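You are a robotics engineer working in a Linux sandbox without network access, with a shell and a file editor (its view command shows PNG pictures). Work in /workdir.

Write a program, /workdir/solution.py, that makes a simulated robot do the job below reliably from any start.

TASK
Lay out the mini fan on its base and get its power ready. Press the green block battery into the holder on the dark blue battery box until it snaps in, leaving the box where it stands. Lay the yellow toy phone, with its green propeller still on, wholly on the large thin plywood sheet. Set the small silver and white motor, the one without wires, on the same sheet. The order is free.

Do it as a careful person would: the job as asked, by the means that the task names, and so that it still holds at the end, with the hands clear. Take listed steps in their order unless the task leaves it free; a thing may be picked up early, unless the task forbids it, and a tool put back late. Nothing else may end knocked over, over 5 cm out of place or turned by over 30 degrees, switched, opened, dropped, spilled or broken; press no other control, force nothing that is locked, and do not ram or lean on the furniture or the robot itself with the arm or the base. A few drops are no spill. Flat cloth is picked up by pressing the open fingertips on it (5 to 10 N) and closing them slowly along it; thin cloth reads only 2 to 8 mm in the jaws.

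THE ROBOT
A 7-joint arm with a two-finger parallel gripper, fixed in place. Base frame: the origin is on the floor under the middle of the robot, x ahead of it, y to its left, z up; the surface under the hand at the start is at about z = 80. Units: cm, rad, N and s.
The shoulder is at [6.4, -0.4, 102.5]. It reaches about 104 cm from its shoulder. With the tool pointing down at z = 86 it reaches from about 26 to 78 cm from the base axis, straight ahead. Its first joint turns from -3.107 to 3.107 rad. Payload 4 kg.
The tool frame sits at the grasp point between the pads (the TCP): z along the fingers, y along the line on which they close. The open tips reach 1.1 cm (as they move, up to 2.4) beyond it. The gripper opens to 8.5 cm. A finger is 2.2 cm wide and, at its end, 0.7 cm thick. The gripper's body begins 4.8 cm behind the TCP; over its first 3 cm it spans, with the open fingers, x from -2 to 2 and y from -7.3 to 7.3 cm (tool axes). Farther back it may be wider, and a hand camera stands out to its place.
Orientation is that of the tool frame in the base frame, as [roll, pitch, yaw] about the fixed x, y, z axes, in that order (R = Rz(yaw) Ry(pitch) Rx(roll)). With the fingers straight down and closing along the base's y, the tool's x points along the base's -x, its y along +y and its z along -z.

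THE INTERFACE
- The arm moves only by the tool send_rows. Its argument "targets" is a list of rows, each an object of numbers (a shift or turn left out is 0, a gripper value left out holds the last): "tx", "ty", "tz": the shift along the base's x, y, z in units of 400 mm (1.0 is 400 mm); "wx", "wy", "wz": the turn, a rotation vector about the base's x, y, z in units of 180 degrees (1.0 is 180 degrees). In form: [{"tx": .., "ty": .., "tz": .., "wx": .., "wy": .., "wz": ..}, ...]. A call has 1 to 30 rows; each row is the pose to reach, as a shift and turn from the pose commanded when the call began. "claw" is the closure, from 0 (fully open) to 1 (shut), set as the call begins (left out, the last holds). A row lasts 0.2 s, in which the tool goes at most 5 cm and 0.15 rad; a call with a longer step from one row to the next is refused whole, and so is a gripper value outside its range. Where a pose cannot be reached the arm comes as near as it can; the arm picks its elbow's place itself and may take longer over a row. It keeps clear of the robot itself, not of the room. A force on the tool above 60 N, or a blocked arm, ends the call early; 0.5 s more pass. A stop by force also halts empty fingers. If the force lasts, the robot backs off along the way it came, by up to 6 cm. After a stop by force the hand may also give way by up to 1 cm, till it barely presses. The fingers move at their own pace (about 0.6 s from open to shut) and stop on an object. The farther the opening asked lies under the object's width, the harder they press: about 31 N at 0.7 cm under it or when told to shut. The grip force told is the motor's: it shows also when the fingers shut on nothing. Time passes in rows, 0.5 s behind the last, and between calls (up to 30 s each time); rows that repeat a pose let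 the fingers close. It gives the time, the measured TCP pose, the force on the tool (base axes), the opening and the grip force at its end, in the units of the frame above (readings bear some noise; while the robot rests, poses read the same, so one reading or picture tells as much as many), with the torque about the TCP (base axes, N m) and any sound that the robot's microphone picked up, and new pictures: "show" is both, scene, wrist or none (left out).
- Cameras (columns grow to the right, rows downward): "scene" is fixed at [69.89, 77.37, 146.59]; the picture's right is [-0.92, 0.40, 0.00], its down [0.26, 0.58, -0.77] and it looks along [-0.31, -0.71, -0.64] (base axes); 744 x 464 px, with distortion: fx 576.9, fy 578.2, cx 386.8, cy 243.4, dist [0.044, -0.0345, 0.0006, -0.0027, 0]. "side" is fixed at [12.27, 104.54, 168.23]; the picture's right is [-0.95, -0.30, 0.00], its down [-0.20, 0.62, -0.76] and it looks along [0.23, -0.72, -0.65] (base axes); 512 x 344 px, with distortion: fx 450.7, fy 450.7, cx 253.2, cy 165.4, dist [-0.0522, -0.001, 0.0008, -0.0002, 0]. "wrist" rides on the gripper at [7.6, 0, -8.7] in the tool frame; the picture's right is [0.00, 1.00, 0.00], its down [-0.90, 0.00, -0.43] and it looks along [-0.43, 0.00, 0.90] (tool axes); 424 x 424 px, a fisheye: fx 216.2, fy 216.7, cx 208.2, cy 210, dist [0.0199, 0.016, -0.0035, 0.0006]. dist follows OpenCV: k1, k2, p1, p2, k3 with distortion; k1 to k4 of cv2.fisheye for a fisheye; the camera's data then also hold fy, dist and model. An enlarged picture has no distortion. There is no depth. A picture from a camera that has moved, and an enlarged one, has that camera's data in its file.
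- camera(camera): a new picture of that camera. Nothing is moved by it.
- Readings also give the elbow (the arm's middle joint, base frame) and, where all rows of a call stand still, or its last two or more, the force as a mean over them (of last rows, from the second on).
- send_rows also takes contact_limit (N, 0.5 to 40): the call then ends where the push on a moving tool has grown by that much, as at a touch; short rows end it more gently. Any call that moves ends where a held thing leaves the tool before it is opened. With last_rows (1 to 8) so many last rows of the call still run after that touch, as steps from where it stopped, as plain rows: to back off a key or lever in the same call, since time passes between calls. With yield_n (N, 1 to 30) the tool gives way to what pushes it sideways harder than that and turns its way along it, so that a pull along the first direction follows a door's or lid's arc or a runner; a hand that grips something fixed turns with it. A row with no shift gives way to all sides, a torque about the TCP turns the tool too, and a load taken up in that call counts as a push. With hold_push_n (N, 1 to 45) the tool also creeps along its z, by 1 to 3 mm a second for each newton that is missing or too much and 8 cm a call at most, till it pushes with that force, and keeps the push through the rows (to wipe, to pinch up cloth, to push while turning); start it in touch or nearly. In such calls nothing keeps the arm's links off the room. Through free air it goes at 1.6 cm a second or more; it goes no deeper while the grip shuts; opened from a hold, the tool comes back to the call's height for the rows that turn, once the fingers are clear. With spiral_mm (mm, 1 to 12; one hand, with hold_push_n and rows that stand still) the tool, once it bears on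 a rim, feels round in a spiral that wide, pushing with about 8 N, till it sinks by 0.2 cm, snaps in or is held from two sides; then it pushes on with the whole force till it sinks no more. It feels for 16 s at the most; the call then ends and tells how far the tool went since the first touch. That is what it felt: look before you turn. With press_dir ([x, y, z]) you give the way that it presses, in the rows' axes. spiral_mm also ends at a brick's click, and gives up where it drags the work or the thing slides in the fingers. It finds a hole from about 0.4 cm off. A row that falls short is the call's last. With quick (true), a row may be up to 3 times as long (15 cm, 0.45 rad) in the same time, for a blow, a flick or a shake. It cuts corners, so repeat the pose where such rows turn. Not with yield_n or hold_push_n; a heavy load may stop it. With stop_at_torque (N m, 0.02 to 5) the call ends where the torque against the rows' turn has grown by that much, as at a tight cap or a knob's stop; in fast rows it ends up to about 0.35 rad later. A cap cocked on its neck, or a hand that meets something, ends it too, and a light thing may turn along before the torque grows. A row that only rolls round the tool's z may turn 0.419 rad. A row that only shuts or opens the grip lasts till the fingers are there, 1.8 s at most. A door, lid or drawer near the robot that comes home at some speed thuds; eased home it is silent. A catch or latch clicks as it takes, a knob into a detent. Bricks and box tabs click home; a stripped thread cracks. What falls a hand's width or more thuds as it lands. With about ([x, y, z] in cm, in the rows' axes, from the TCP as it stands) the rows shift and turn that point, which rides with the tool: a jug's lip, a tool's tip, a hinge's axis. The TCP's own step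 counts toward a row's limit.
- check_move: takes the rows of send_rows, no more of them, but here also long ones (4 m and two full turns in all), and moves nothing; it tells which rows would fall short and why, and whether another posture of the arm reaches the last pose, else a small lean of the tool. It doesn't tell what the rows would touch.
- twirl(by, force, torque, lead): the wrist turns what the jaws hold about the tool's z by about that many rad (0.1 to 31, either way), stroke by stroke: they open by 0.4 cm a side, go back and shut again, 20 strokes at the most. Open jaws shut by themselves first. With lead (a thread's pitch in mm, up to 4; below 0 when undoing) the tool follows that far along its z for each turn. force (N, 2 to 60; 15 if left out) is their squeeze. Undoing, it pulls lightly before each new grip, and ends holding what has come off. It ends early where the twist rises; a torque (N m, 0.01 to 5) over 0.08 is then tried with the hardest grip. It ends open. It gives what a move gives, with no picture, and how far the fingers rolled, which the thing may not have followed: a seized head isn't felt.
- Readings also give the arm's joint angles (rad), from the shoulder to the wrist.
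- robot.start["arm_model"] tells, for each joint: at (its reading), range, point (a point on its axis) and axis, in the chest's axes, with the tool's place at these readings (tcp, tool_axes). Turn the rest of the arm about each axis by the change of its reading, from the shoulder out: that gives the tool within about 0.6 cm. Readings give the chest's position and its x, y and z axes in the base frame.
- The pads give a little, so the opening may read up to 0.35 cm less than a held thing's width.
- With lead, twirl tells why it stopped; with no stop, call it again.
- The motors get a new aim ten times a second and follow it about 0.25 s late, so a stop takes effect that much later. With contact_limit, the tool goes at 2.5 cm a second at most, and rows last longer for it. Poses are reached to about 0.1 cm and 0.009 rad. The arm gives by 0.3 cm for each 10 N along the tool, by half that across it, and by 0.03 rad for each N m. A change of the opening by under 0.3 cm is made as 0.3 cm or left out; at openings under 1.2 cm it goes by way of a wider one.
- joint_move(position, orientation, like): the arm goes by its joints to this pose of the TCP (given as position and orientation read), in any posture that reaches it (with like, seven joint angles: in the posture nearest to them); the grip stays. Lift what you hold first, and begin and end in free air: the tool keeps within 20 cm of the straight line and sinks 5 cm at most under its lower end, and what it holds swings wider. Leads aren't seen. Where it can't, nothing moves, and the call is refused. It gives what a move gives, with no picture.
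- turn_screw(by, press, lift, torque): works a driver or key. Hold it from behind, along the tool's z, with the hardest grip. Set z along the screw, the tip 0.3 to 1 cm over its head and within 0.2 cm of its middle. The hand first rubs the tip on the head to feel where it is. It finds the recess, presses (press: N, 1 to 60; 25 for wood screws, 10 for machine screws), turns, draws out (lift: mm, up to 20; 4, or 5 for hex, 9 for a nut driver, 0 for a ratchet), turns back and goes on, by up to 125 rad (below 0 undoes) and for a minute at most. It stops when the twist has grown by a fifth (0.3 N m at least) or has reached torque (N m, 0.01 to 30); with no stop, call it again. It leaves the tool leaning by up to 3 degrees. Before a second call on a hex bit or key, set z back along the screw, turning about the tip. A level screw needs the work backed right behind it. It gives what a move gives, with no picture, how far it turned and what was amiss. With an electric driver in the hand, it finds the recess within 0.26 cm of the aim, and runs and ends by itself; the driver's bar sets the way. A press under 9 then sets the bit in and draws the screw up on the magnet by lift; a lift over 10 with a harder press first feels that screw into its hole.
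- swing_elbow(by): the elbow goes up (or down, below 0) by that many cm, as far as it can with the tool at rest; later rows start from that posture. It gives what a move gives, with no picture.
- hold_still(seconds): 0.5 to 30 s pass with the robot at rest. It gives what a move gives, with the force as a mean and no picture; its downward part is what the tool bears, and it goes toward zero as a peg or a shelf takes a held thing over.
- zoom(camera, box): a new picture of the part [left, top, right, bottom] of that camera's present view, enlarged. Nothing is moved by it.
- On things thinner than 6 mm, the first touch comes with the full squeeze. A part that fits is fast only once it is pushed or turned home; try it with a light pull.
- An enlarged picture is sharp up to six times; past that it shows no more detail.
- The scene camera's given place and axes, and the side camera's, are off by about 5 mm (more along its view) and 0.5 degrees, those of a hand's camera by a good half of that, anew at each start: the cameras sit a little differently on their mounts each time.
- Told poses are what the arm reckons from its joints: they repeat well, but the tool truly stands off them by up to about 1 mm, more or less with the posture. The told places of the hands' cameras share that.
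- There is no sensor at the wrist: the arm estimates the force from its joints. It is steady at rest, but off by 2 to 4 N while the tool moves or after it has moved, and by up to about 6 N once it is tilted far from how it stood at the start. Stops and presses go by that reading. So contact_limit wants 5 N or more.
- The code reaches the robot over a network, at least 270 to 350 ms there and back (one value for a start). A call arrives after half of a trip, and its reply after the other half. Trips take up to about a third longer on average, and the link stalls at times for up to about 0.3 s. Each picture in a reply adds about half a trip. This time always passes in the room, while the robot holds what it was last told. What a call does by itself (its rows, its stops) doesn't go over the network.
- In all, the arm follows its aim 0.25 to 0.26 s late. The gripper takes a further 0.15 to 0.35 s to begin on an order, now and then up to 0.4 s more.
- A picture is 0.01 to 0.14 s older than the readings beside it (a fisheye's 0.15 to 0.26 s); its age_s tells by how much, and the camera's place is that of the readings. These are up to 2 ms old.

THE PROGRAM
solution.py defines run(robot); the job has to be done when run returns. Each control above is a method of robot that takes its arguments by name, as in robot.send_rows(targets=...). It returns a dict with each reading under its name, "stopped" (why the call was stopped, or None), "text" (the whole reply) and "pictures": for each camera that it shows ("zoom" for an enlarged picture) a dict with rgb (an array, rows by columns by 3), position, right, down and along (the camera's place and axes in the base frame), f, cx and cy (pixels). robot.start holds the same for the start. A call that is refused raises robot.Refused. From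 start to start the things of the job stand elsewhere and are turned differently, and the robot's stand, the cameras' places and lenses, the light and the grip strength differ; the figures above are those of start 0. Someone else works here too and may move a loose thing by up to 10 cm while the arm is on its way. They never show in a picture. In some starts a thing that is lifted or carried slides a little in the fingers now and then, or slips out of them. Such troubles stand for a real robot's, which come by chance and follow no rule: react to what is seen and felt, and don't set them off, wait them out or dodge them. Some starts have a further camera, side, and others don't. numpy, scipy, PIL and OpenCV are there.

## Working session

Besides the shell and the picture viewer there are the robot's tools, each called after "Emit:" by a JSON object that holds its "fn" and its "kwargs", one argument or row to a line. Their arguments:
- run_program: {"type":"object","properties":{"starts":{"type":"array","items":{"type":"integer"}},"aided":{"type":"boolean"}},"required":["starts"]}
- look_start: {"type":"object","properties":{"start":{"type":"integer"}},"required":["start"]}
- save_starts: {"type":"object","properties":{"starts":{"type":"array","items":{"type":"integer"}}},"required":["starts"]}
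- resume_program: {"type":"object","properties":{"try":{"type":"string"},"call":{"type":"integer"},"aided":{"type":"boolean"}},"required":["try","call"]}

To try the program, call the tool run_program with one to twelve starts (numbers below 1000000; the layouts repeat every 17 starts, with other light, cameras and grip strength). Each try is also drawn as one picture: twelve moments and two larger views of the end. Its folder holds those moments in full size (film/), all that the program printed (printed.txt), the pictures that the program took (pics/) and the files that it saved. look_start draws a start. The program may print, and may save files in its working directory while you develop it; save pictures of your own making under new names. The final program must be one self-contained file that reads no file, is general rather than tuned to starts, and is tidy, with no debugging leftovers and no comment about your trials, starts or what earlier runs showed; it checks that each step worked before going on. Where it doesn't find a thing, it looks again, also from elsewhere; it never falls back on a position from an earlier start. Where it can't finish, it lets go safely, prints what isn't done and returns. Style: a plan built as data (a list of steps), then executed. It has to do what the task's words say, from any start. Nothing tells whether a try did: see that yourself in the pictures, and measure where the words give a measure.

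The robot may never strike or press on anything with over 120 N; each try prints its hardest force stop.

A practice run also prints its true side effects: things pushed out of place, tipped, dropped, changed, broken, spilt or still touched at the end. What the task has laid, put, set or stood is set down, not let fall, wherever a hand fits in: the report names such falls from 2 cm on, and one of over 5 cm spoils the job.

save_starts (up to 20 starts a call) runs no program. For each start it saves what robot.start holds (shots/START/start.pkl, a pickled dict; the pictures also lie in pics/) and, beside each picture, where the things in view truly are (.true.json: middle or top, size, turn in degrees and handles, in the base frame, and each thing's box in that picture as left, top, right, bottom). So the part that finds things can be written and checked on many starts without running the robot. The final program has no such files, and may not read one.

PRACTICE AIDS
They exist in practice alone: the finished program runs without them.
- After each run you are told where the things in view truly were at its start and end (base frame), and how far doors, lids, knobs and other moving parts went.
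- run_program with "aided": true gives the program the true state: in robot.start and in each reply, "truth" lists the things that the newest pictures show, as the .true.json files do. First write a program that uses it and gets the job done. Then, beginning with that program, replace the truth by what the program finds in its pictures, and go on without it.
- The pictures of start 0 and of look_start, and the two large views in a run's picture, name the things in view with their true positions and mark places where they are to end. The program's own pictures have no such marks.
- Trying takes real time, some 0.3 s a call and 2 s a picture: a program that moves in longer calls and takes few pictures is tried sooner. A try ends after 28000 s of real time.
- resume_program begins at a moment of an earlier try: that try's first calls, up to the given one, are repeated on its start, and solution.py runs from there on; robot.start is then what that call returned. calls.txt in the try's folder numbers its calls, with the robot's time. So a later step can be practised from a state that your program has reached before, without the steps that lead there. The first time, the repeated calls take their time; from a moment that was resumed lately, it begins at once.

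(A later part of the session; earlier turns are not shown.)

View /workdir/pics/m0.png

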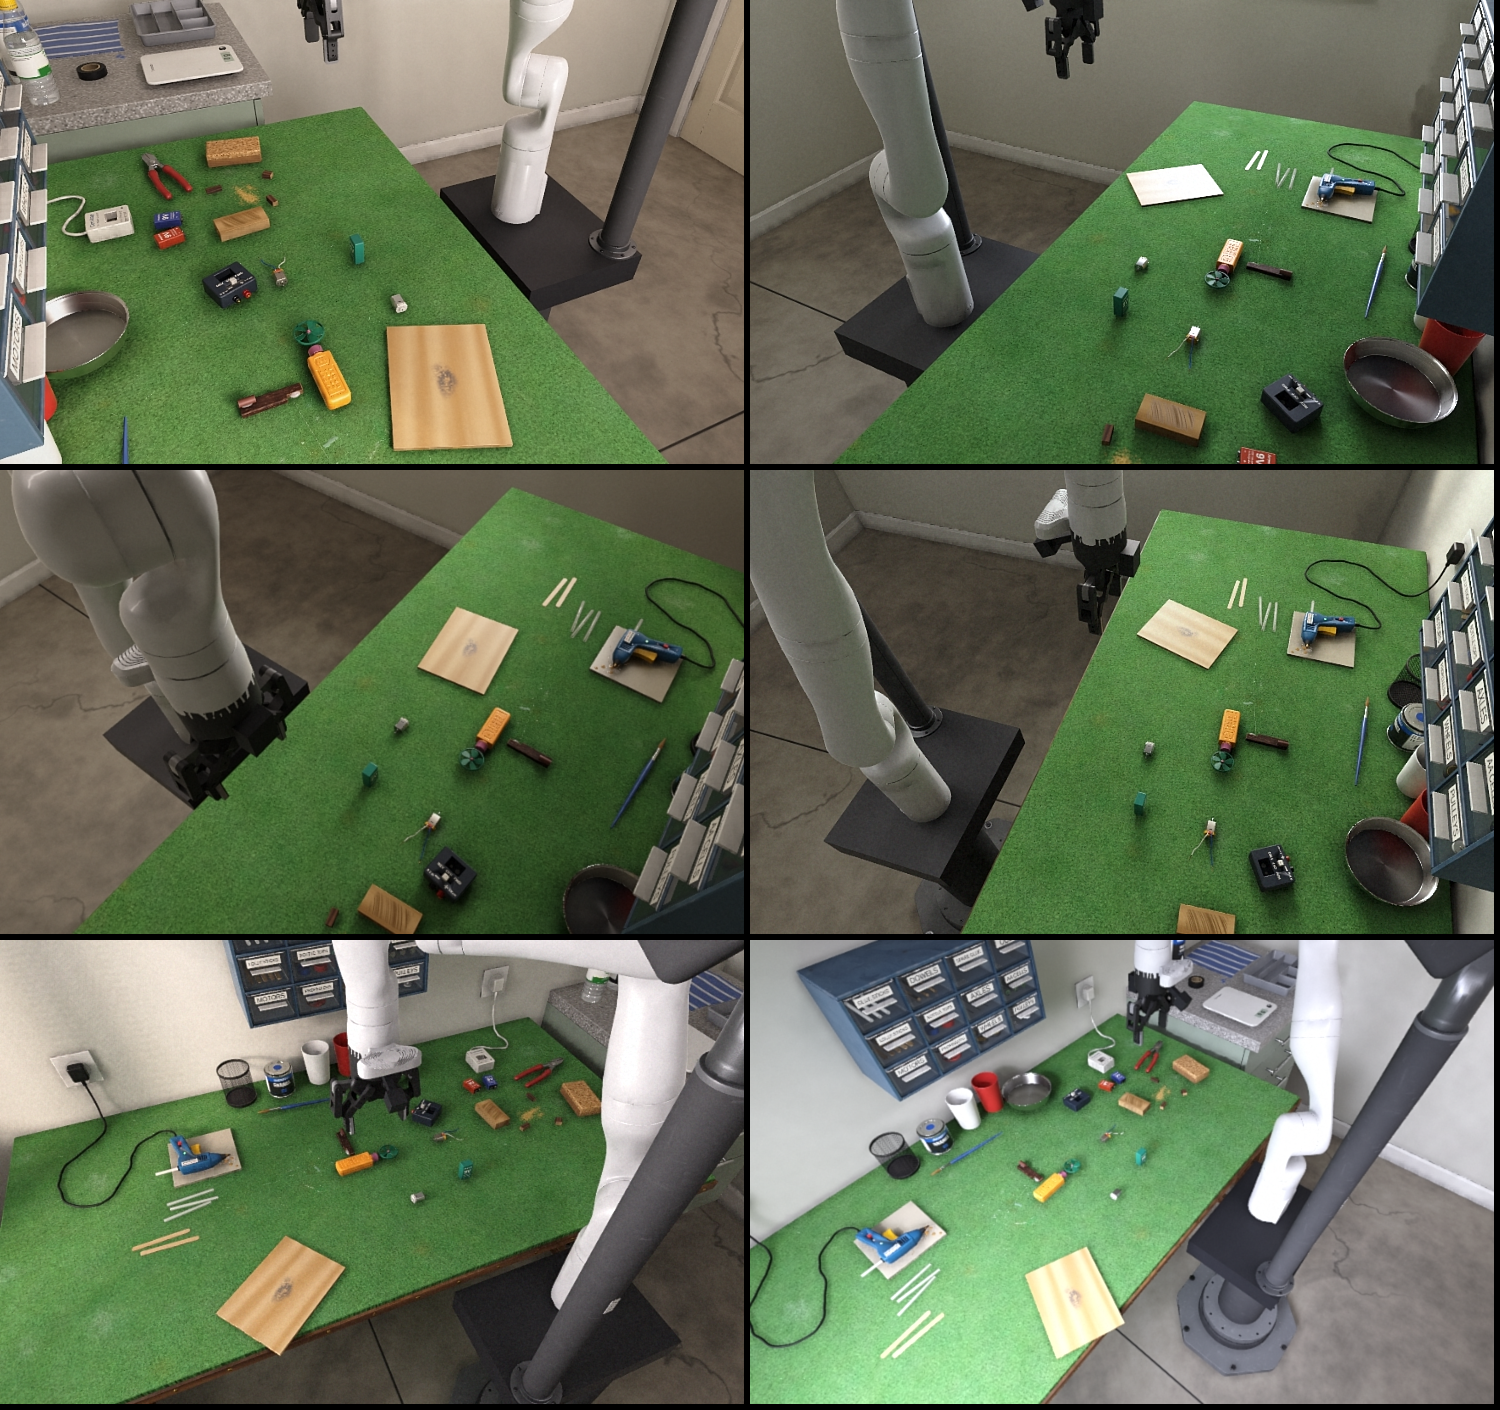

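View /workdir/pics/m1.png

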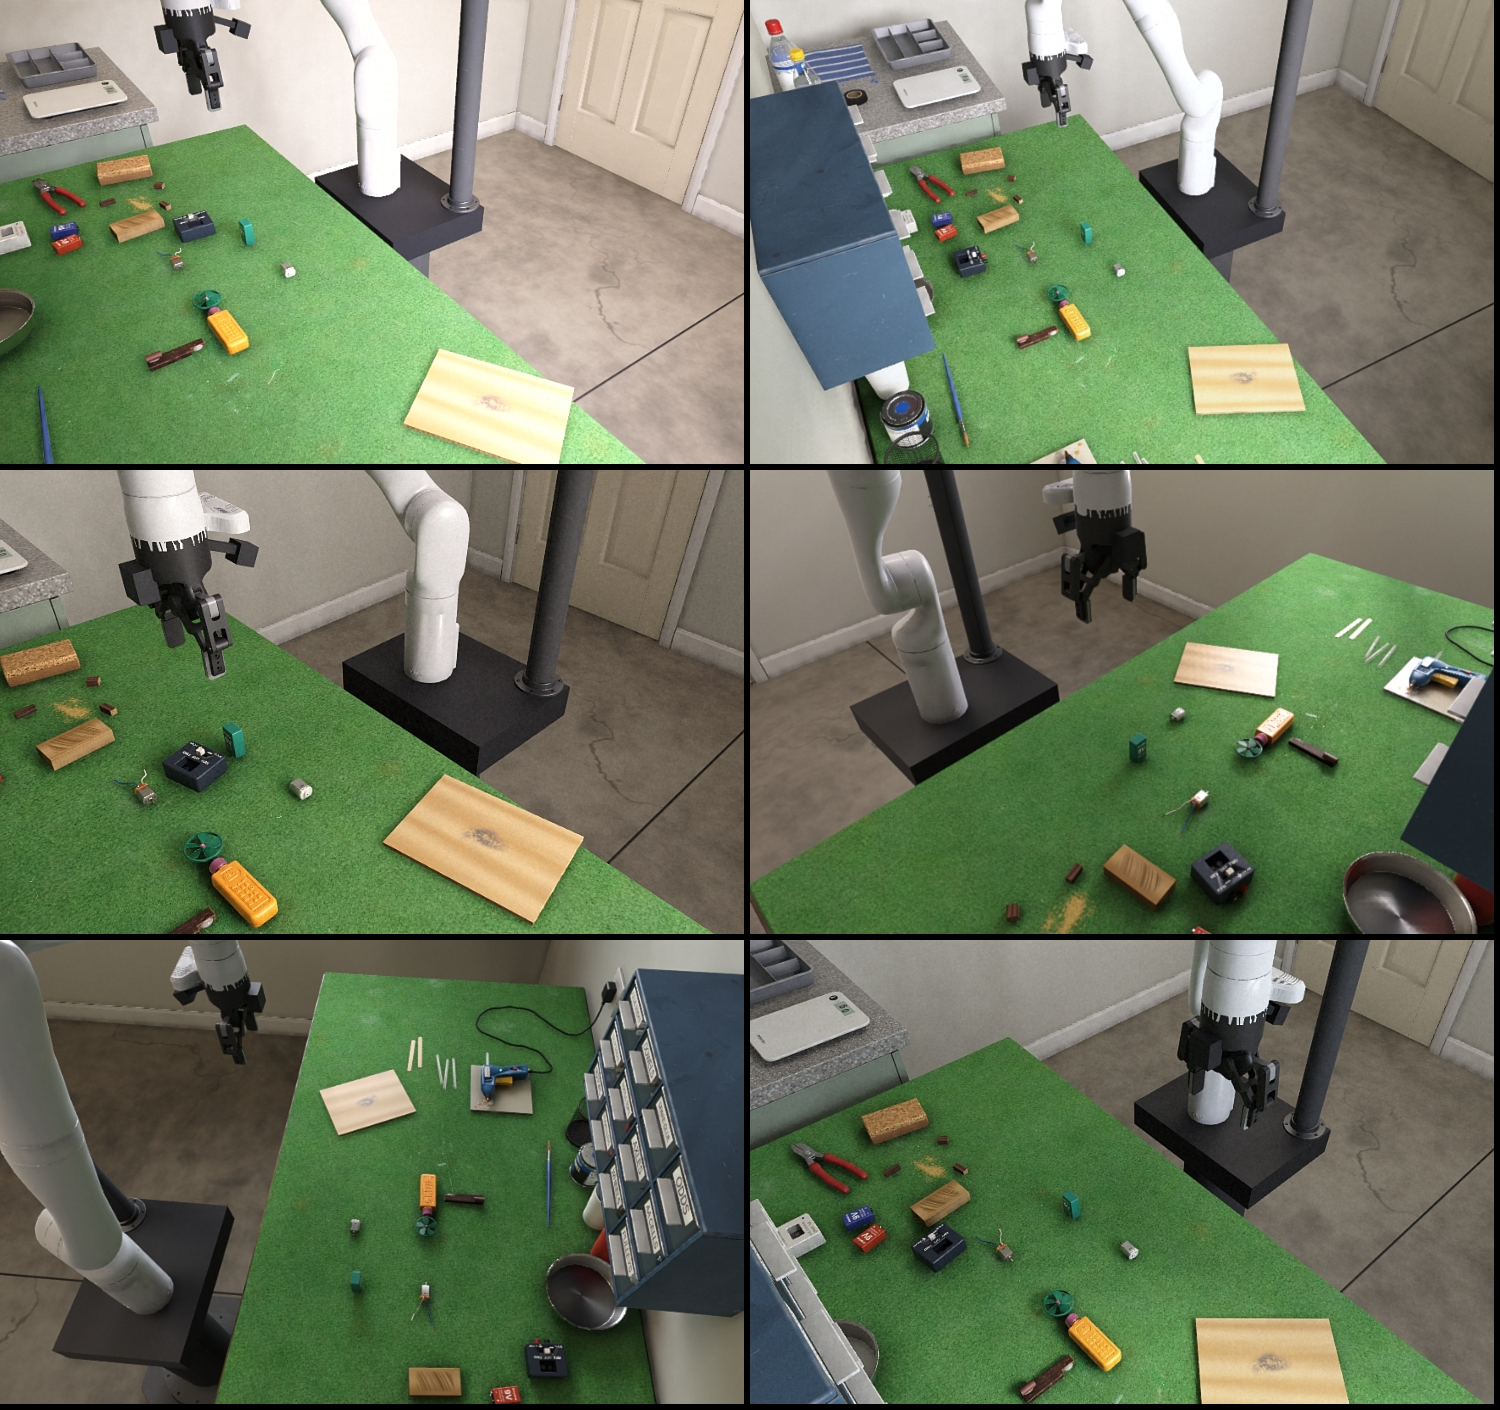

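View /workdir/pics/m2.png

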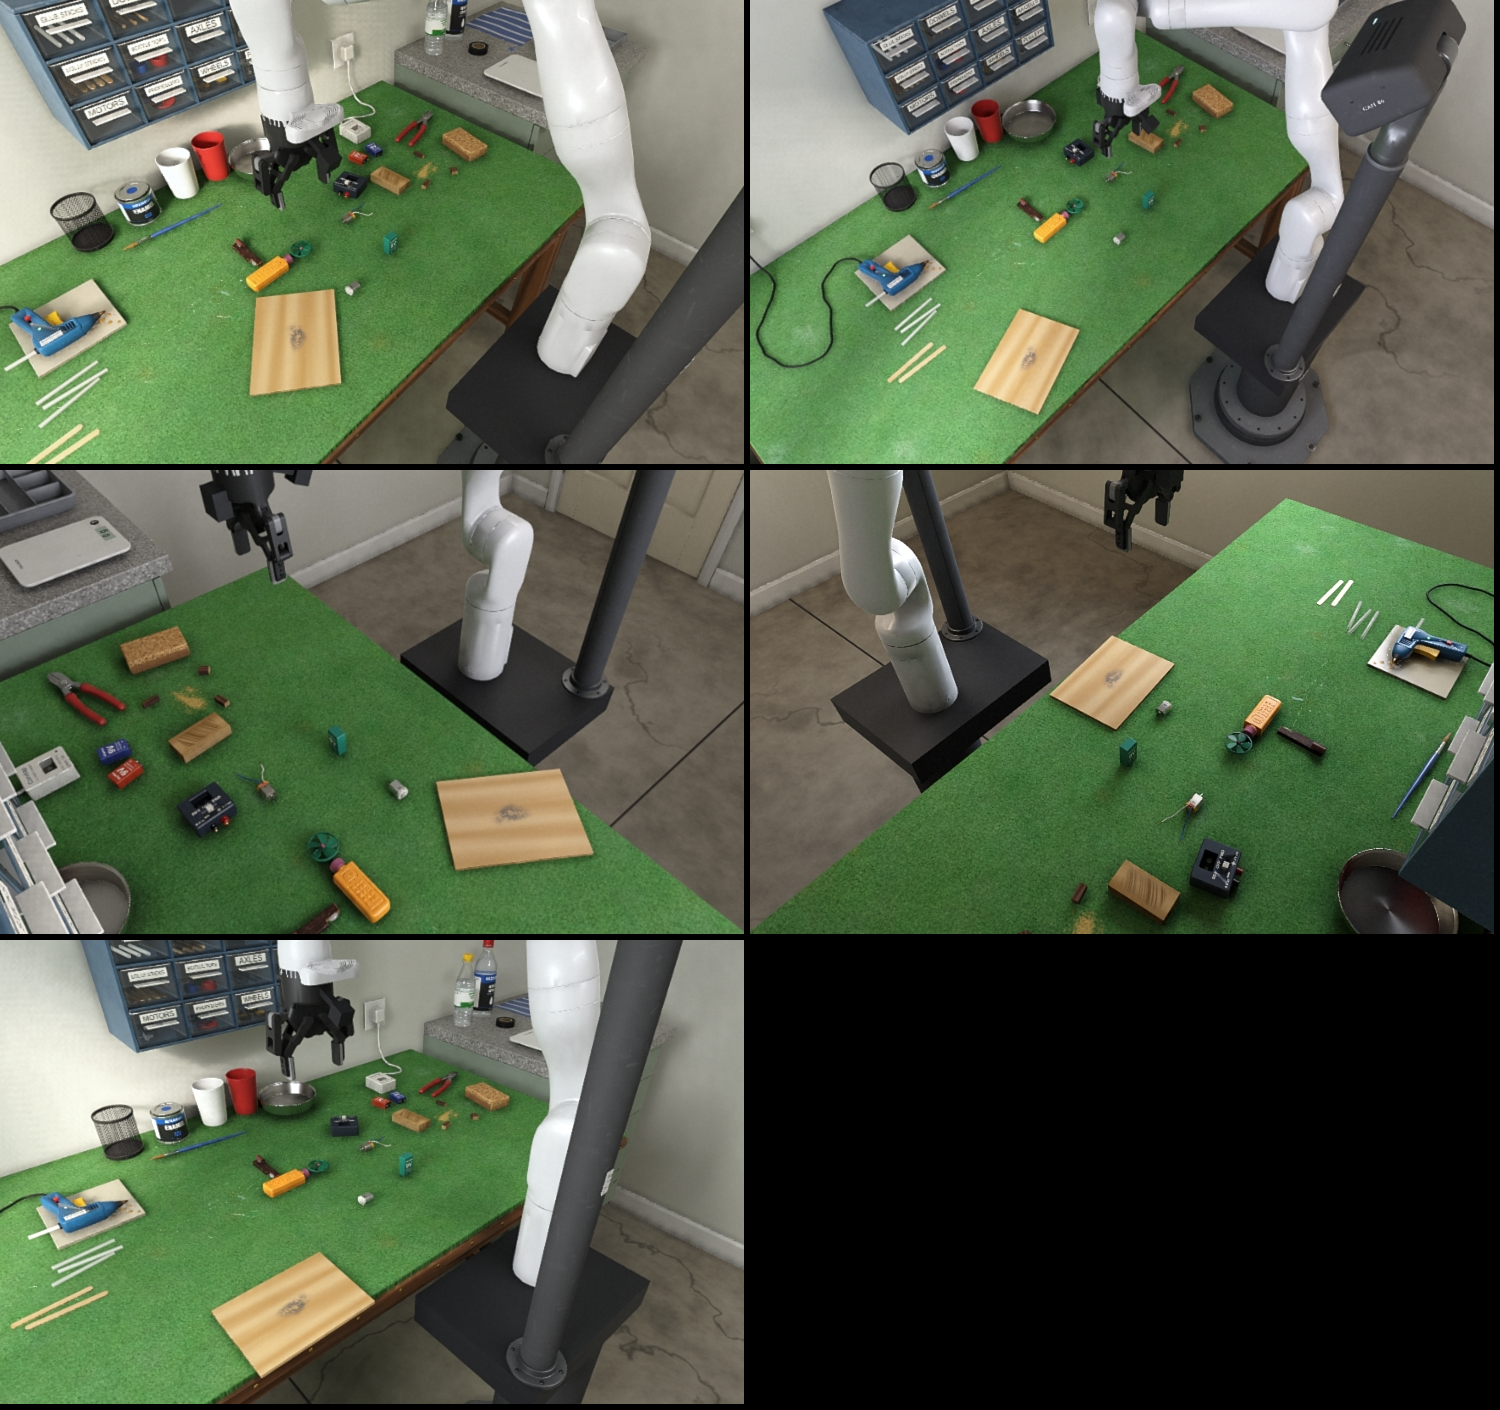

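```bash
cd /workdir && python3 -c "
from PIL import Image
W=Image.new('RGB',(424*4,424*3))
for i,s in enumerate(range(12)):
    im=Image.open(f'shots/{s}/pics/000_wrist.png'); W.paste(im,((i%4)*424,(i//4)*424))
W.save(f'pics/w0.png')
"
```

```text
(no output)
```

View /workdir/pics/w0.png

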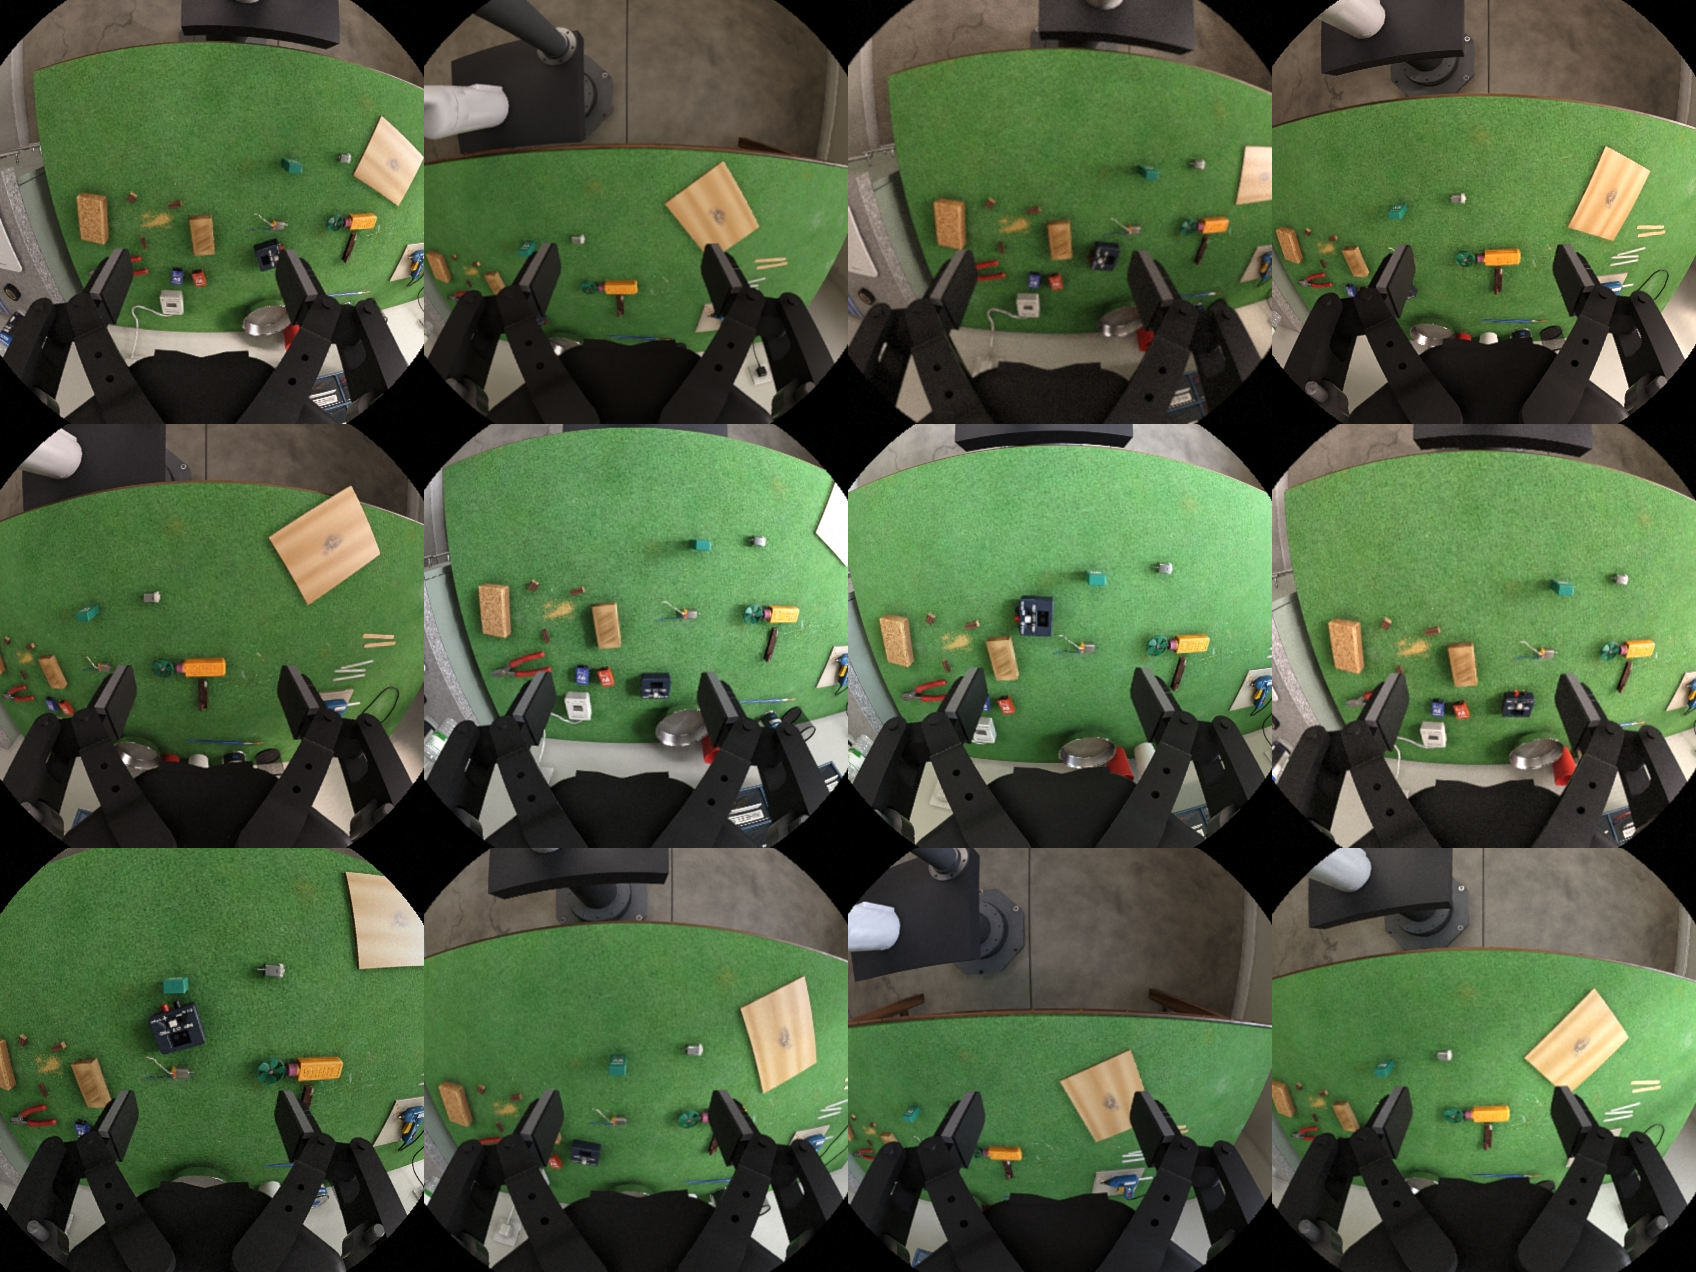

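```bash
mkdir -p /workdir/dev && cd /workdir && cat > dev/base.py <<'E'
import numpy as np, cv2, pickle
from scipy.spatial.transform import Rotation as Rot

def rot_of(r): return Rot.from_euler('xyz', r['orientation'])
def down(yaw, lean=0.0):
    return Rot.from_euler('z', yaw) * Rot.from_euler('y', -lean) * Rot.from_matrix(np.diag([-1.,1,-1]))
class Arm:
    def __init__(s, robot):
        s.r=robot; s.last=robot.start; s.p=np.array(s.last['position']); s.R=rot_of(s.last)
    def go(s,p,R=None,step=4.0,**kw):
        R=s.R if R is None else R
        p=np.array(p,float); d=p-s.p; w=(R*s.R.inv()).as_rotvec()
        n=int(max(1,np.ceil(np.linalg.norm(d)/step),np.ceil(np.linalg.norm(w)/0.13)))
        rows=[dict(zip(('tx','ty','tz','wx','wy','wz'),map(float,np.r_[d/40,w/np.pi]*(i+1)/n))) for i in range(n)]
        s.last=s.r.send_rows(targets=rows,**kw); s.p=p; s.R=R
        print('go',p,s.last['position'],s.last['orientation'],s.last['stopped'])
        return s.last
def proj(pic,P):
    d=np.atleast_2d(P)-pic['position']; x=d@pic['right'];y=d@pic['down'];z=d@pic['along']
    if pic.get('model')=='fisheye':
        r=np.hypot(x,y)+1e-12; t=np.arctan2(r,z);k=pic['dist']; td=t*(1+k[0]*t**2+k[1]*t**4+k[2]*t**6+k[3]*t**8)
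        a,b=x/r*td,y/r*td
    else: a,b=x/z,y/z
    return np.c_[pic['cx']+pic['f']*a,pic['cy']+pic.get('fy',pic['f'])*b]
E
cat dev/base.py > solution.py; cat >> solution.py <<'E'
def run(robot):
    a=Arm(robot)
    T=robot.start['truth']
    print(type(T), T if not isinstance(T,list) else T[:2])
    th=T['things'] if isinstance(T,dict) and 'things' in T else T
    out=[]
    def look(P,yaw,h,half=45,back=0):
        R=down(yaw)
        p=np.array(P)+[0,0,h]+R.apply([-back,0,0])
        r=a.go(p,R,show='wrist')
        pic=r['pictures']['wrist']; u,v=proj(pic,np.array(P))[0]
        z=robot.zoom(camera='wrist',box=[int(u-half),int(v-half),int(u+half),int(v+half)])
        print(z['text']); print({k:(v.shape if k=='rgb' else v) for k,v in z['pictures']['zoom'].items()})
        out.append((r,z))
    box=[65.3,6.8,82.6]
    look(box,0,9,60,4)
    print(a.last['text'])
    look(box,np.radians(20),9,60,7)
    look(box,np.radians(110),9,60,5)
    look([57.5,7.7,81],0,10,50,4)
    look([44,8,83],0,10,50,0)
    look([44,8,83],1.57,10,50,-3)
    look([42,20.8,81],0,10,40,4)
    look([56.8,27,81],0,11,95,4)
    look([56.8,23,81],0,11,50,-3)
    pickle.dump(out,open('out.pkl','wb'))
E
```

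```text
(no output)
```

Emit:
{"fn": "run_program", "kwargs": {
  "starts": [0],
  "aided": true
}}

```text
start 0: the program ran to its end; ended at 30 s after 18 calls; force stops 0; side effects: none; picture: runs/002_start0/film.png
truly, at the start (base frame, cm): battery box middle [65.3, 6.8, 81.3], turned -160.0 degrees; toy phone bottle middle [56.8, 29.7, 81.0], turned 87.0 degrees; plywood sheet middle [42.2, 36.3, 80.3], turned -111.0 degrees; spare motor middle [42.0, 20.8, 80.8], turned -90.0 degrees; rechargeable block battery middle [44.0, 8.0, 82.4], turned -90.0 degrees; wood offcut middle [53.0, -14.0, 80.5], turned -75.0 degrees; sawn pine block middle [60.0, -8.5, 81.0], turned 5.0 degrees; wood offcut middle [51.5, -23.0, 80.5], turned -35.0 degrees; wired motor middle [57.5, 7.7, 80.8], turned 90.0 degrees; battery box switch middle [64.9, 8.0, 83.0], slid to -0.0 (shut 0.0, open 0.8); wood offcut middle [62.5, -22.0, 80.4], turned 5.0 degrees; red push-in terminal middle [63.4, 9.4, 80.9], turned to 0.0 degrees (shut 0.0, open 90.0); sanding block middle [56.0, -33.0, 81.5], turned -10.0 degrees; black push-in terminal middle [65.1, 10.0, 80.9], turned to -0.0 degrees (shut 0.0, open 90.0); rechargeable block battery middle [72.3, -9.5, 80.8], turned -78.0 degrees; rechargeable block battery middle [71.9, -14.8, 80.8], turned -98.0 degrees
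truly, at the end (base frame, cm): battery box middle [65.3, 6.8, 81.3], turned -160.0 degrees; toy phone bottle middle [56.8, 29.7, 81.0], turned 87.0 degrees; plywood sheet middle [42.2, 36.3, 80.3], turned -111.0 degrees; spare motor middle [42.0, 20.8, 80.8], turned -90.0 degrees; ringed propeller middle [56.9, 21.7, 81.6], turned -90.0 degrees; pinwheel pin middle [56.9, 21.7, 81.6], turned to 0.0 degrees (shut 0.0, open 360.0); stalked bottle cap middle [57.1, 23.6, 81.0], turned 89.0 degrees; notched wooden stick middle [64.8, 29.9, 80.9], turned -90.0 degrees; wired motor middle [57.5, 7.7, 80.8], turned 90.0 degrees; red push-in terminal middle [63.4, 9.4, 80.9], turned to 0.0 degrees (shut 0.0, open 90.0); rechargeable block battery middle [44.0, 8.0, 82.4], turned -90.0 degrees; black push-in terminal middle [65.1, 10.0, 80.9], turned to -0.0 degrees (shut 0.0, open 90.0); battery box switch middle [64.9, 8.0, 83.0], slid to -0.0 (shut 0.0, open 0.8); white motor lead middle [56.4, 4.8, 80.9]; sawn pine block middle [60.0, -8.5, 81.0], turned 5.0 degrees; art brush middle [83.5, 36.0, 80.5], turned 86.0 degrees
truly, parts that move: battery box switch slides from 0 (shut) to 8 (open) mm: -0 at the start, -0 to -0 on the way, -0 at the end; red push-in terminal turns from 0 (shut) to 90 (open) degrees: 0 at the start, 0 to 0 on the way, 0 at the end; black push-in terminal turns from 0 (shut) to 90 (open) degrees: -0 at the start, -0 to -0 on the way, -0 at the end; pinwheel pin turns from 0 (shut) to 360 (open) degrees: 0 at the start, 0 to 0 on the way, 0 at the end; wired motor shaft turns from 0 (shut) to 360 (open) degrees: 0 at the start, 0 to 0 on the way, 0 at the end; white spare motor shaft turns from 0 (shut) to 360 (open) degrees: -0 at the start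, -0 to -0 on the way, -0 at the end
its own
{'position': array([ 66.18,   4.35, 100.32]), 'right': array([-0.94  , -0.3412, -0.0012]), 'down': array([-0.3083,  0.8478,  0.4315]), 'along': array([-0.1461,  0.4059, -0.9021]), 'f': 662.0, 'cx': 212.4, 'cy': 442.3, 'age_s': 0.236, 'rgb': (424, 424, 3)}
go [61.5  7.7 91. ] [61.48, 7.7, 90.99] [-3.142, -0.002, 3.14] None
3.85 times; it has an f, cx and cy of its own
{'position': array([53.87,  7.71, 99.67]), 'right': array([ 0.0013,  1.    , -0.0012]), 'down': array([ 9.038e-01, -6.000e-04,  4.278e-01]), 'along': array([ 0.4278, -0.0016, -0.9038]), 'f': 832.5, 'cx': 212.8, 'cy': 443.2, 'age_s': 0.228, 'rgb': (424, 424, 3)}
go [44.  8. 93.] [43.96, 8.01, 92.97] [-3.142, 0.0, 3.142] None
4.06 times; it has an f, cx and cy of its own
{'position': array([ 36.36,   8.01, 101.69]), 'right': array([ 7.0e-04,  1.0e+00, -1.6e-03]), 'down': array([0.9038, 0.    , 0.4278]), 'along': array([ 0.4278, -0.0018, -0.9038]), 'f': 877.7, 'cx': 212.5, 'cy': 264.0, 'age_s': 0.219, 'rgb': (424, 424, 3)}
go [43.99761102  5.00000095 93.        ] [43.97, 5.0, 92.97] [3.141, 0.0, -1.569] None
4.05 times; it has an f, cx and cy of its own
{'position': array([ 43.97,  -2.65, 101.69]), 'right': array([-1.0e+00,  2.8e-03, -2.0e-04]), 'down': array([0.0024, 0.9026, 0.4306]), 'along': array([ 0.0014,  0.4306, -0.9026]), 'f': 875.5, 'cx': 212.5, 'cy': 146.7, 'age_s': 0.22, 'rgb': (424, 424, 3)}
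go [46.  20.8 91. ] [46.0, 20.82, 91.01] [-3.136, -0.002, -3.14] None
4.87 times; it has an f, cx and cy of its own
{'position': array([38.41, 20.82, 99.72]), 'right': array([-0.0037,  1.    , -0.0037]), 'down': array([0.9035, 0.0048, 0.4285]), 'along': array([ 0.4285, -0.0017, -0.9035]), 'f': 1053.0, 'cx': 212.7, 'cy': 496.8, 'age_s': 0.231, 'rgb': (424, 424, 3)}
go [60.8 27.  92. ] [60.78, 26.98, 91.95] [3.142, -0.003, -3.138] None
1.75 times; it has an f, cx and cy of its own
{'position': array([ 53.13,  26.96, 100.67]), 'right': array([-2.3e-03,  1.0e+00,  8.0e-04]), 'down': array([0.9037, 0.0018, 0.4282]), 'along': array([ 0.4282,  0.0018, -0.9037]), 'f': 378.5, 'cx': 212.2, 'cy': 345.4, 'age_s': 0.242, 'rgb': (424, 424, 3)}
go [53.8 23.  92. ] [53.76, 22.99, 92.01] [3.14, 0.0, -3.136] None
4.06 times; it has an f, cx and cy of its own
{'position': array([ 46.14,  22.96, 100.7 ]), 'right': array([-0.0023,  1.    ,  0.001 ]), 'down': array([0.9036, 0.0016, 0.4285]), 'along': array([ 0.4285,  0.0019, -0.9036]), 'f': 878.7, 'cx': 216.9, 'cy': 164.1, 'age_s': 0.219, 'rgb': (424, 424, 3)}
```

```bash
cd /workdir && ls runs/002_start0 runs/002_start0/pics; head -c 2500 runs/002_start0/printed.txt; cat > dev/mont.py <<'E'
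import sys
from PIL import Image
def mont(files,out,cols=3,size=None):
    ims=[Image.open(f).convert('RGB') if isinstance(f,str) else Image.fromarray(f) for f in files]
    if size: ims=[i.resize((size,int(size*i.height/i.width))) for i in ims]
    w=max(i.width for i in ims);h=max(i.height for i in ims)
    W=Image.new('RGB',(w*cols,h*((len(ims)+cols-1)//cols)))
    for k,i in enumerate(ims): W.paste(i,((k%cols)*w,(k//cols)*h))
    W.save(out)
if __name__=='__main__':
    mont(sys.argv[3:],sys.argv[1],int(sys.argv[2]))
E
python3 dev/mont.py pics/a.png 3 runs/002_start0/pics/*zoom.png
```

```text
runs/002_start0:
calls.txt
film
film.png
out.pkl
pics
printed.txt
solution.py

runs/002_start0/pics:
000_scene.json
000_scene.png
000_side.json
000_side.png
000_wrist.json
000_wrist.png
001_wrist.json
001_wrist.png
002_zoom.json
002_zoom.png
003_wrist.json
003_wrist.png
004_zoom.json
004_zoom.png
006_wrist.json
006_wrist.png
007_zoom.json
007_zoom.png
008_wrist.json
008_wrist.png
010_zoom.json
010_zoom.png
011_wrist.json
011_wrist.png
012_zoom.json
012_zoom.png
013_wrist.json
013_wrist.png
015_zoom.json
015_zoom.png
016_wrist.json
016_wrist.png
017_zoom.json
017_zoom.png
018_wrist.json
018_wrist.png
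020_zoom.json
020_zoom.png
021_wrist.json
021_wrist.png
022_zoom.json
022_zoom.png
<class 'list'> [{'name': 'battery box', 'centre': [65.3, 6.8, 81.3], 'size': [6.6, 5.7, 2.6], 'yaw': -160.0, 'tilt': 0, 'foot_top_z': [80.0, 82.6]}, {'name': 'toy phone bottle', 'centre': [56.8, 29.7, 81.0], 'size': [2.1, 3.4, 9.6], 'yaw': 87.0, 'tilt': 90, 'foot_top_z': [80.0, 82.1]}]
go [69.3  6.8 91.6] [69.3, 6.79, 91.59] [-3.14, -0.003, 3.141] None
3.15 times; it has an f, cx and cy of its own
{'position': array([ 61.63,   6.83, 100.28]), 'right': array([ 7.e-04,  1.e+00, -4.e-04]), 'down': array([ 9.024e-01, -4.000e-04,  4.307e-01]), 'along': array([ 4.307e-01, -7.000e-04, -9.024e-01]), 'f': 680.0, 'cx': 212.6, 'cy': 399.6, 'age_s': 0.239, 'rgb': (424, 424, 3)}
time_s: 2.7
position: [69.3, 6.79, 91.59]
orientation: [-3.14, -0.003, 3.141]
wrist_force: [1.3, 0.7, -0.9]
torque: [0.15, 0.18, -0.15]
gripper_width: 8.52
gripper_force: 0.0
joint angles: [0.494, 1.1, 1.25, 0.897, -1.009, 1.637, -2.8]
elbow: [39.69, 17.1, 121.09]
joints allow a turn about the tool's z of: [0.175, -6.283]
chest position: [0.01, 0.02, 102.48]
chest axes: [[1.0, 0.0, 0.0], [0.0, 1.0, 0.0], [0.0, 0.0, 1.0]]
go [71.87784835  9.194141   91.6       ] [71.84, 9.18, 91.65] [-3.138, -0.005, -2.789] None
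2.82 times; it has an f, cx and cy of its own
{'position': array([ 64.72,   6.6 , 100.34]), 'right': array([-0.343 ,  0.9393, -0.0012]), 'down': array([0.8494, 0.3107, 0.4266]), 'along': array([ 0.4011,  0.1452, -0.9044]), 'f': 608.9, 'cx': 212.5, 'cy': 505.8, 'age_s': 0.245, 'rgb': (424, 424, 3)}
go [63.58989928 11.4984631  91.6       ] [63.57, 11.53, 91.61] [-3.14, 0.002, -1.222] None
3.06 times; it has an f, cx and cy of its own
{'position': array([ 66.18,   4.35, 100.32]), 'right': array([-0.94  , -0.3412, -0.0012]), 'down': array([-0.3083,  0.8478,  0.4315]), 'along': array([-0.1461,  0.4059, -0.9021]), 'f': 662.0, 'cx': 212.4, 'cy': 442.3, 'age_s': 0.236, 'rgb': (424, 424, 3)}
go [61.5  7.7 91. ] [61.48, 7.7, 90.99] [-3.142, -0.002, 3.14] None
3.85 times; it has an f, cx and cy of its own
{'position': array([53.87,  7.71, 99.67]), 'right': array([ 0.0013,  1.    , -0.0012]), 'down': array([ 9.038e-01, -6.000e-04,  4.278e-01]), 'along': array([ 0.4278, -0.0016, -0.9038]), 'f': 832.5, 'cx': 212.8, 'cy': 443.2, 'age_s': 0.228, 'rgb': (424, 424, 3)}
go [44.  8. 93.] [43.96, 8.01, 92.97] [-3.142, 0.0, 3.142] None
4.06 times; it has an f, cx and cy of its own
{'position': array([ 36.36,   8.01, 101.69]), 'right': array([ 7.0e-04,  1.0e+00, -1.6e-03]), 'down': array([0.9038, 0.    , 0.427
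```

View /workdir/pics/a.png

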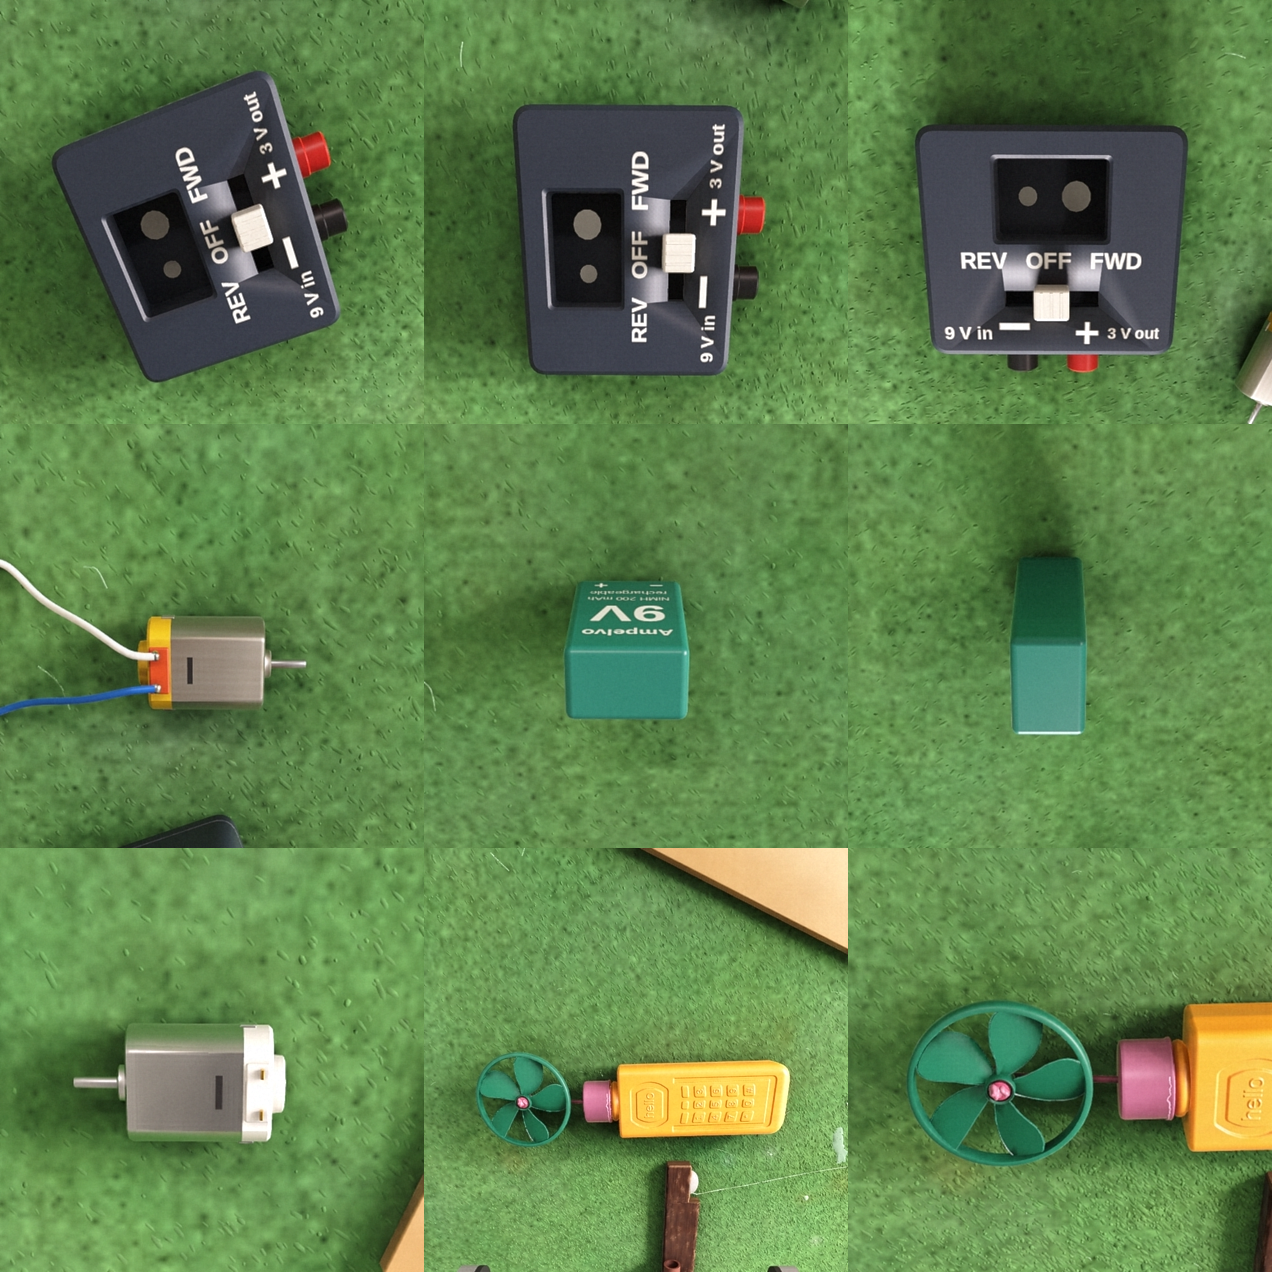

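```bash
cd /workdir && cat dev/base.py > solution.py; cat >> solution.py <<'E'
def run(robot):
    a=Arm(robot)
    out=[]
    def snap(P,half):
        pic=robot.camera(camera='wrist')['pictures']['wrist']; u,v=proj(pic,np.array(P))[0]
        z=robot.zoom(camera='wrist',box=[int(u-half),int(v-half),int(u+half),int(v+half)])
        out.append((pic,z))
    def look(P,yaw,h,half=45,back=0,lean=0):
        R=down(yaw,lean)
        p=np.array(P)+[0,0,h]+R.apply([-back,0,0])
        r=a.go(p,R); snap(P,half)
    look([72,-12,81],0,10,60,-2)
    look([72,-12,81],1.2,10,60,-2)
    look([44,8,82.4],1.57,15,36,-3)
    look([44,8,82.4],np.pi*0.97,7,40,-6)
    look([44,8,82.4],1.57,7,40,-6)
    look([44,8,82.4],0,7,40,-6)
    a.go([44,8,90],down(0))
    a.go([44,8,85.6],down(0))
    snap([44,8,83],50)
    r=robot.send_rows(targets=[{}]*2,claw=1.0); print(r['text'])
    snap([44,8,83],50)
    a.go([44,8,89.6])
    snap([44,8,87],50)
    print(a.last['text'])
    for lean in (0,):
        r=robot.zoom(camera='scene',box=[310,160,410,260])
    pickle.dump(out,open('out.pkl','wb'))
E
```

```text
(no output)
```

Emit:
{"fn": "run_program", "kwargs": {
  "starts": [0],
  "aided": true
}}

```text
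start 0: the program ran to its end; ended at 34 s after 29 calls; force stops 0; side effects: battery is still touched; picture: runs/003_start0/film.png
truly, at the start (base frame, cm): battery box middle [65.3, 6.8, 81.3], turned -160.0 degrees; toy phone bottle middle [56.8, 29.7, 81.0], turned 87.0 degrees; plywood sheet middle [42.2, 36.3, 80.3], turned -111.0 degrees; spare motor middle [42.0, 20.8, 80.8], turned -90.0 degrees; rechargeable block battery middle [44.0, 8.0, 82.4], turned -90.0 degrees; wood offcut middle [53.0, -14.0, 80.5], turned -75.0 degrees; sawn pine block middle [60.0, -8.5, 81.0], turned 5.0 degrees; wood offcut middle [51.5, -23.0, 80.5], turned -35.0 degrees; wired motor middle [57.5, 7.7, 80.8], turned 90.0 degrees; battery box switch middle [64.9, 8.0, 83.0], slid to -0.0 (shut 0.0, open 0.8); wood offcut middle [62.5, -22.0, 80.4], turned 5.0 degrees; red push-in terminal middle [63.4, 9.4, 80.9], turned to 0.0 degrees (shut 0.0, open 90.0); sanding block middle [56.0, -33.0, 81.5], turned -10.0 degrees; black push-in terminal middle [65.1, 10.0, 80.9], turned to -0.0 degrees (shut 0.0, open 90.0); rechargeable block battery middle [72.3, -9.5, 80.8], turned -78.0 degrees; rechargeable block battery middle [71.9, -14.8, 80.8], turned -98.0 degrees
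truly, at the end (base frame, cm): battery box middle [65.3, 6.8, 81.3], turned -160.0 degrees; toy phone bottle middle [56.8, 29.7, 81.0], turned 87.0 degrees; plywood sheet middle [42.2, 36.3, 80.3], turned -111.0 degrees; spare motor middle [42.0, 20.8, 80.8], turned -90.0 degrees; rechargeable block battery middle [44.0, 8.0, 86.4], turned -90.0 degrees; white motor lead middle [56.4, 4.8, 80.9]; white motor lead end middle [55.2, 2.1, 80.1], turned 26.0 degrees; wired motor middle [57.5, 7.7, 80.8], turned 90.0 degrees; ringed propeller middle [56.9, 21.7, 81.6], turned -90.0 degrees; red push-in terminal middle [63.4, 9.4, 80.9], turned to 0.0 degrees (shut 0.0, open 90.0); battery box switch middle [64.9, 8.0, 83.0], slid to -0.0 (shut 0.0, open 0.8); black push-in terminal middle [65.1, 10.0, 80.9], turned to -0.0 degrees (shut 0.0, open 90.0); stalked bottle cap middle [57.1, 23.6, 81.0], turned 89.0 degrees; sawn pine block middle [60.0, -8.5, 81.0], turned 5.0 degrees; wood offcut middle [53.0, -14.0, 80.5], turned -75.0 degrees; notched wooden stick middle [64.8, 29.9, 80.9], turned -90.0 degrees
truly, parts that move: battery box switch slides from 0 (shut) to 8 (open) mm: -0 at the start, -0 to -0 on the way, -0 at the end; red push-in terminal turns from 0 (shut) to 90 (open) degrees: 0 at the start, 0 to 0 on the way, 0 at the end; black push-in terminal turns from 0 (shut) to 90 (open) degrees: -0 at the start, -0 to -0 on the way, -0 at the end; pinwheel pin turns from 0 (shut) to 360 (open) degrees: 0 at the start, 0 to 0 on the way, 0 at the end; white spare motor shaft turns from 0 (shut) to 360 (open) degrees: -0 at the start, -0 to -0 on the way, -0 at the end
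go [ 70. -12.  91.] [70.0, -12.02, 91.02] [-3.141, -0.003, 3.141] None
go [ 71.27528449 -13.86407817  91.        ] [71.33, -13.87, 91.03] [-3.14, 0.0, -1.936] None
go [43.99761102  5.00000095 97.4       ] [44.08, 5.04, 97.46] [-3.14, 0.002, -1.573] None
go [49.97337179  7.43535012 89.4       ] [49.97, 7.52, 89.4] [3.14, 0.002, -0.091] None
go [43.99522204  2.0000019  89.4       ] [44.02, 1.98, 89.45] [-3.138, 0.003, -1.574] None
go [38.   8.  89.4] [38.04, 8.05, 89.42] [-3.142, -0.003, -3.14] None
go [44.  8. 90.] [44.0, 8.04, 89.99] [3.14, -0.005, 3.141] None
go [44.   8.  85.6] [43.95, 7.99, 85.58] [3.138, -0.002, 3.142] None
time_s: 30.6
position: [43.95, 7.99, 85.63]
orientation: [3.138, -0.002, 3.142]
wrist_force: [2.1, 0.5, -0.6]
mean force: [1.96, 0.32, -0.67]
torque: [-0.15, 0.4, -0.08]
gripper_width: 2.6
gripper_force: 30.9
joint angles: [1.07, 0.97, 1.527, 2.011, -1.031, 1.297, -2.29]
elbow: [23.88, 30.21, 125.69]
joints allow a turn about the tool's z of: [0.873, -6.283]
chest position: [0.01, 0.02, 102.48]
chest axes: [[1.0, 0.0, 0.0], [0.0, 1.0, 0.0], [0.0, 0.0, 1.0]]
go [44.   8.  89.6] [44.02, 8.04, 89.6] [3.138, -0.002, 3.142] None
time_s: 32.8
position: [44.02, 8.04, 89.6]
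orientation: [3.138, -0.002, 3.142]
wrist_force: [1.8, 0.1, -1.1]
torque: [-0.05, 0.18, -0.17]
gripper_width: 2.6
gripper_force: 30.9
joint angles: [1.101, 0.909, 1.593, 1.957, -0.942, 1.358, -2.347]
elbow: [22.32, 29.4, 127.79]
joints allow a turn about the tool's z of: [0.873, -6.283]
chest position: [0.01, 0.02, 102.48]
chest axes: [[1.0, 0.0, 0.0], [0.0, 1.0, 0.0], [0.0, 0.0, 1.0]]
```

```bash
cd /workdir && python3 dev/mont.py pics/a.png 4 $(ls runs/003_start0/pics/*zoom.png | head -9) $(ls runs/003_start0/pics/*wrist.png | tail -3)
```

```text
(no output)
```

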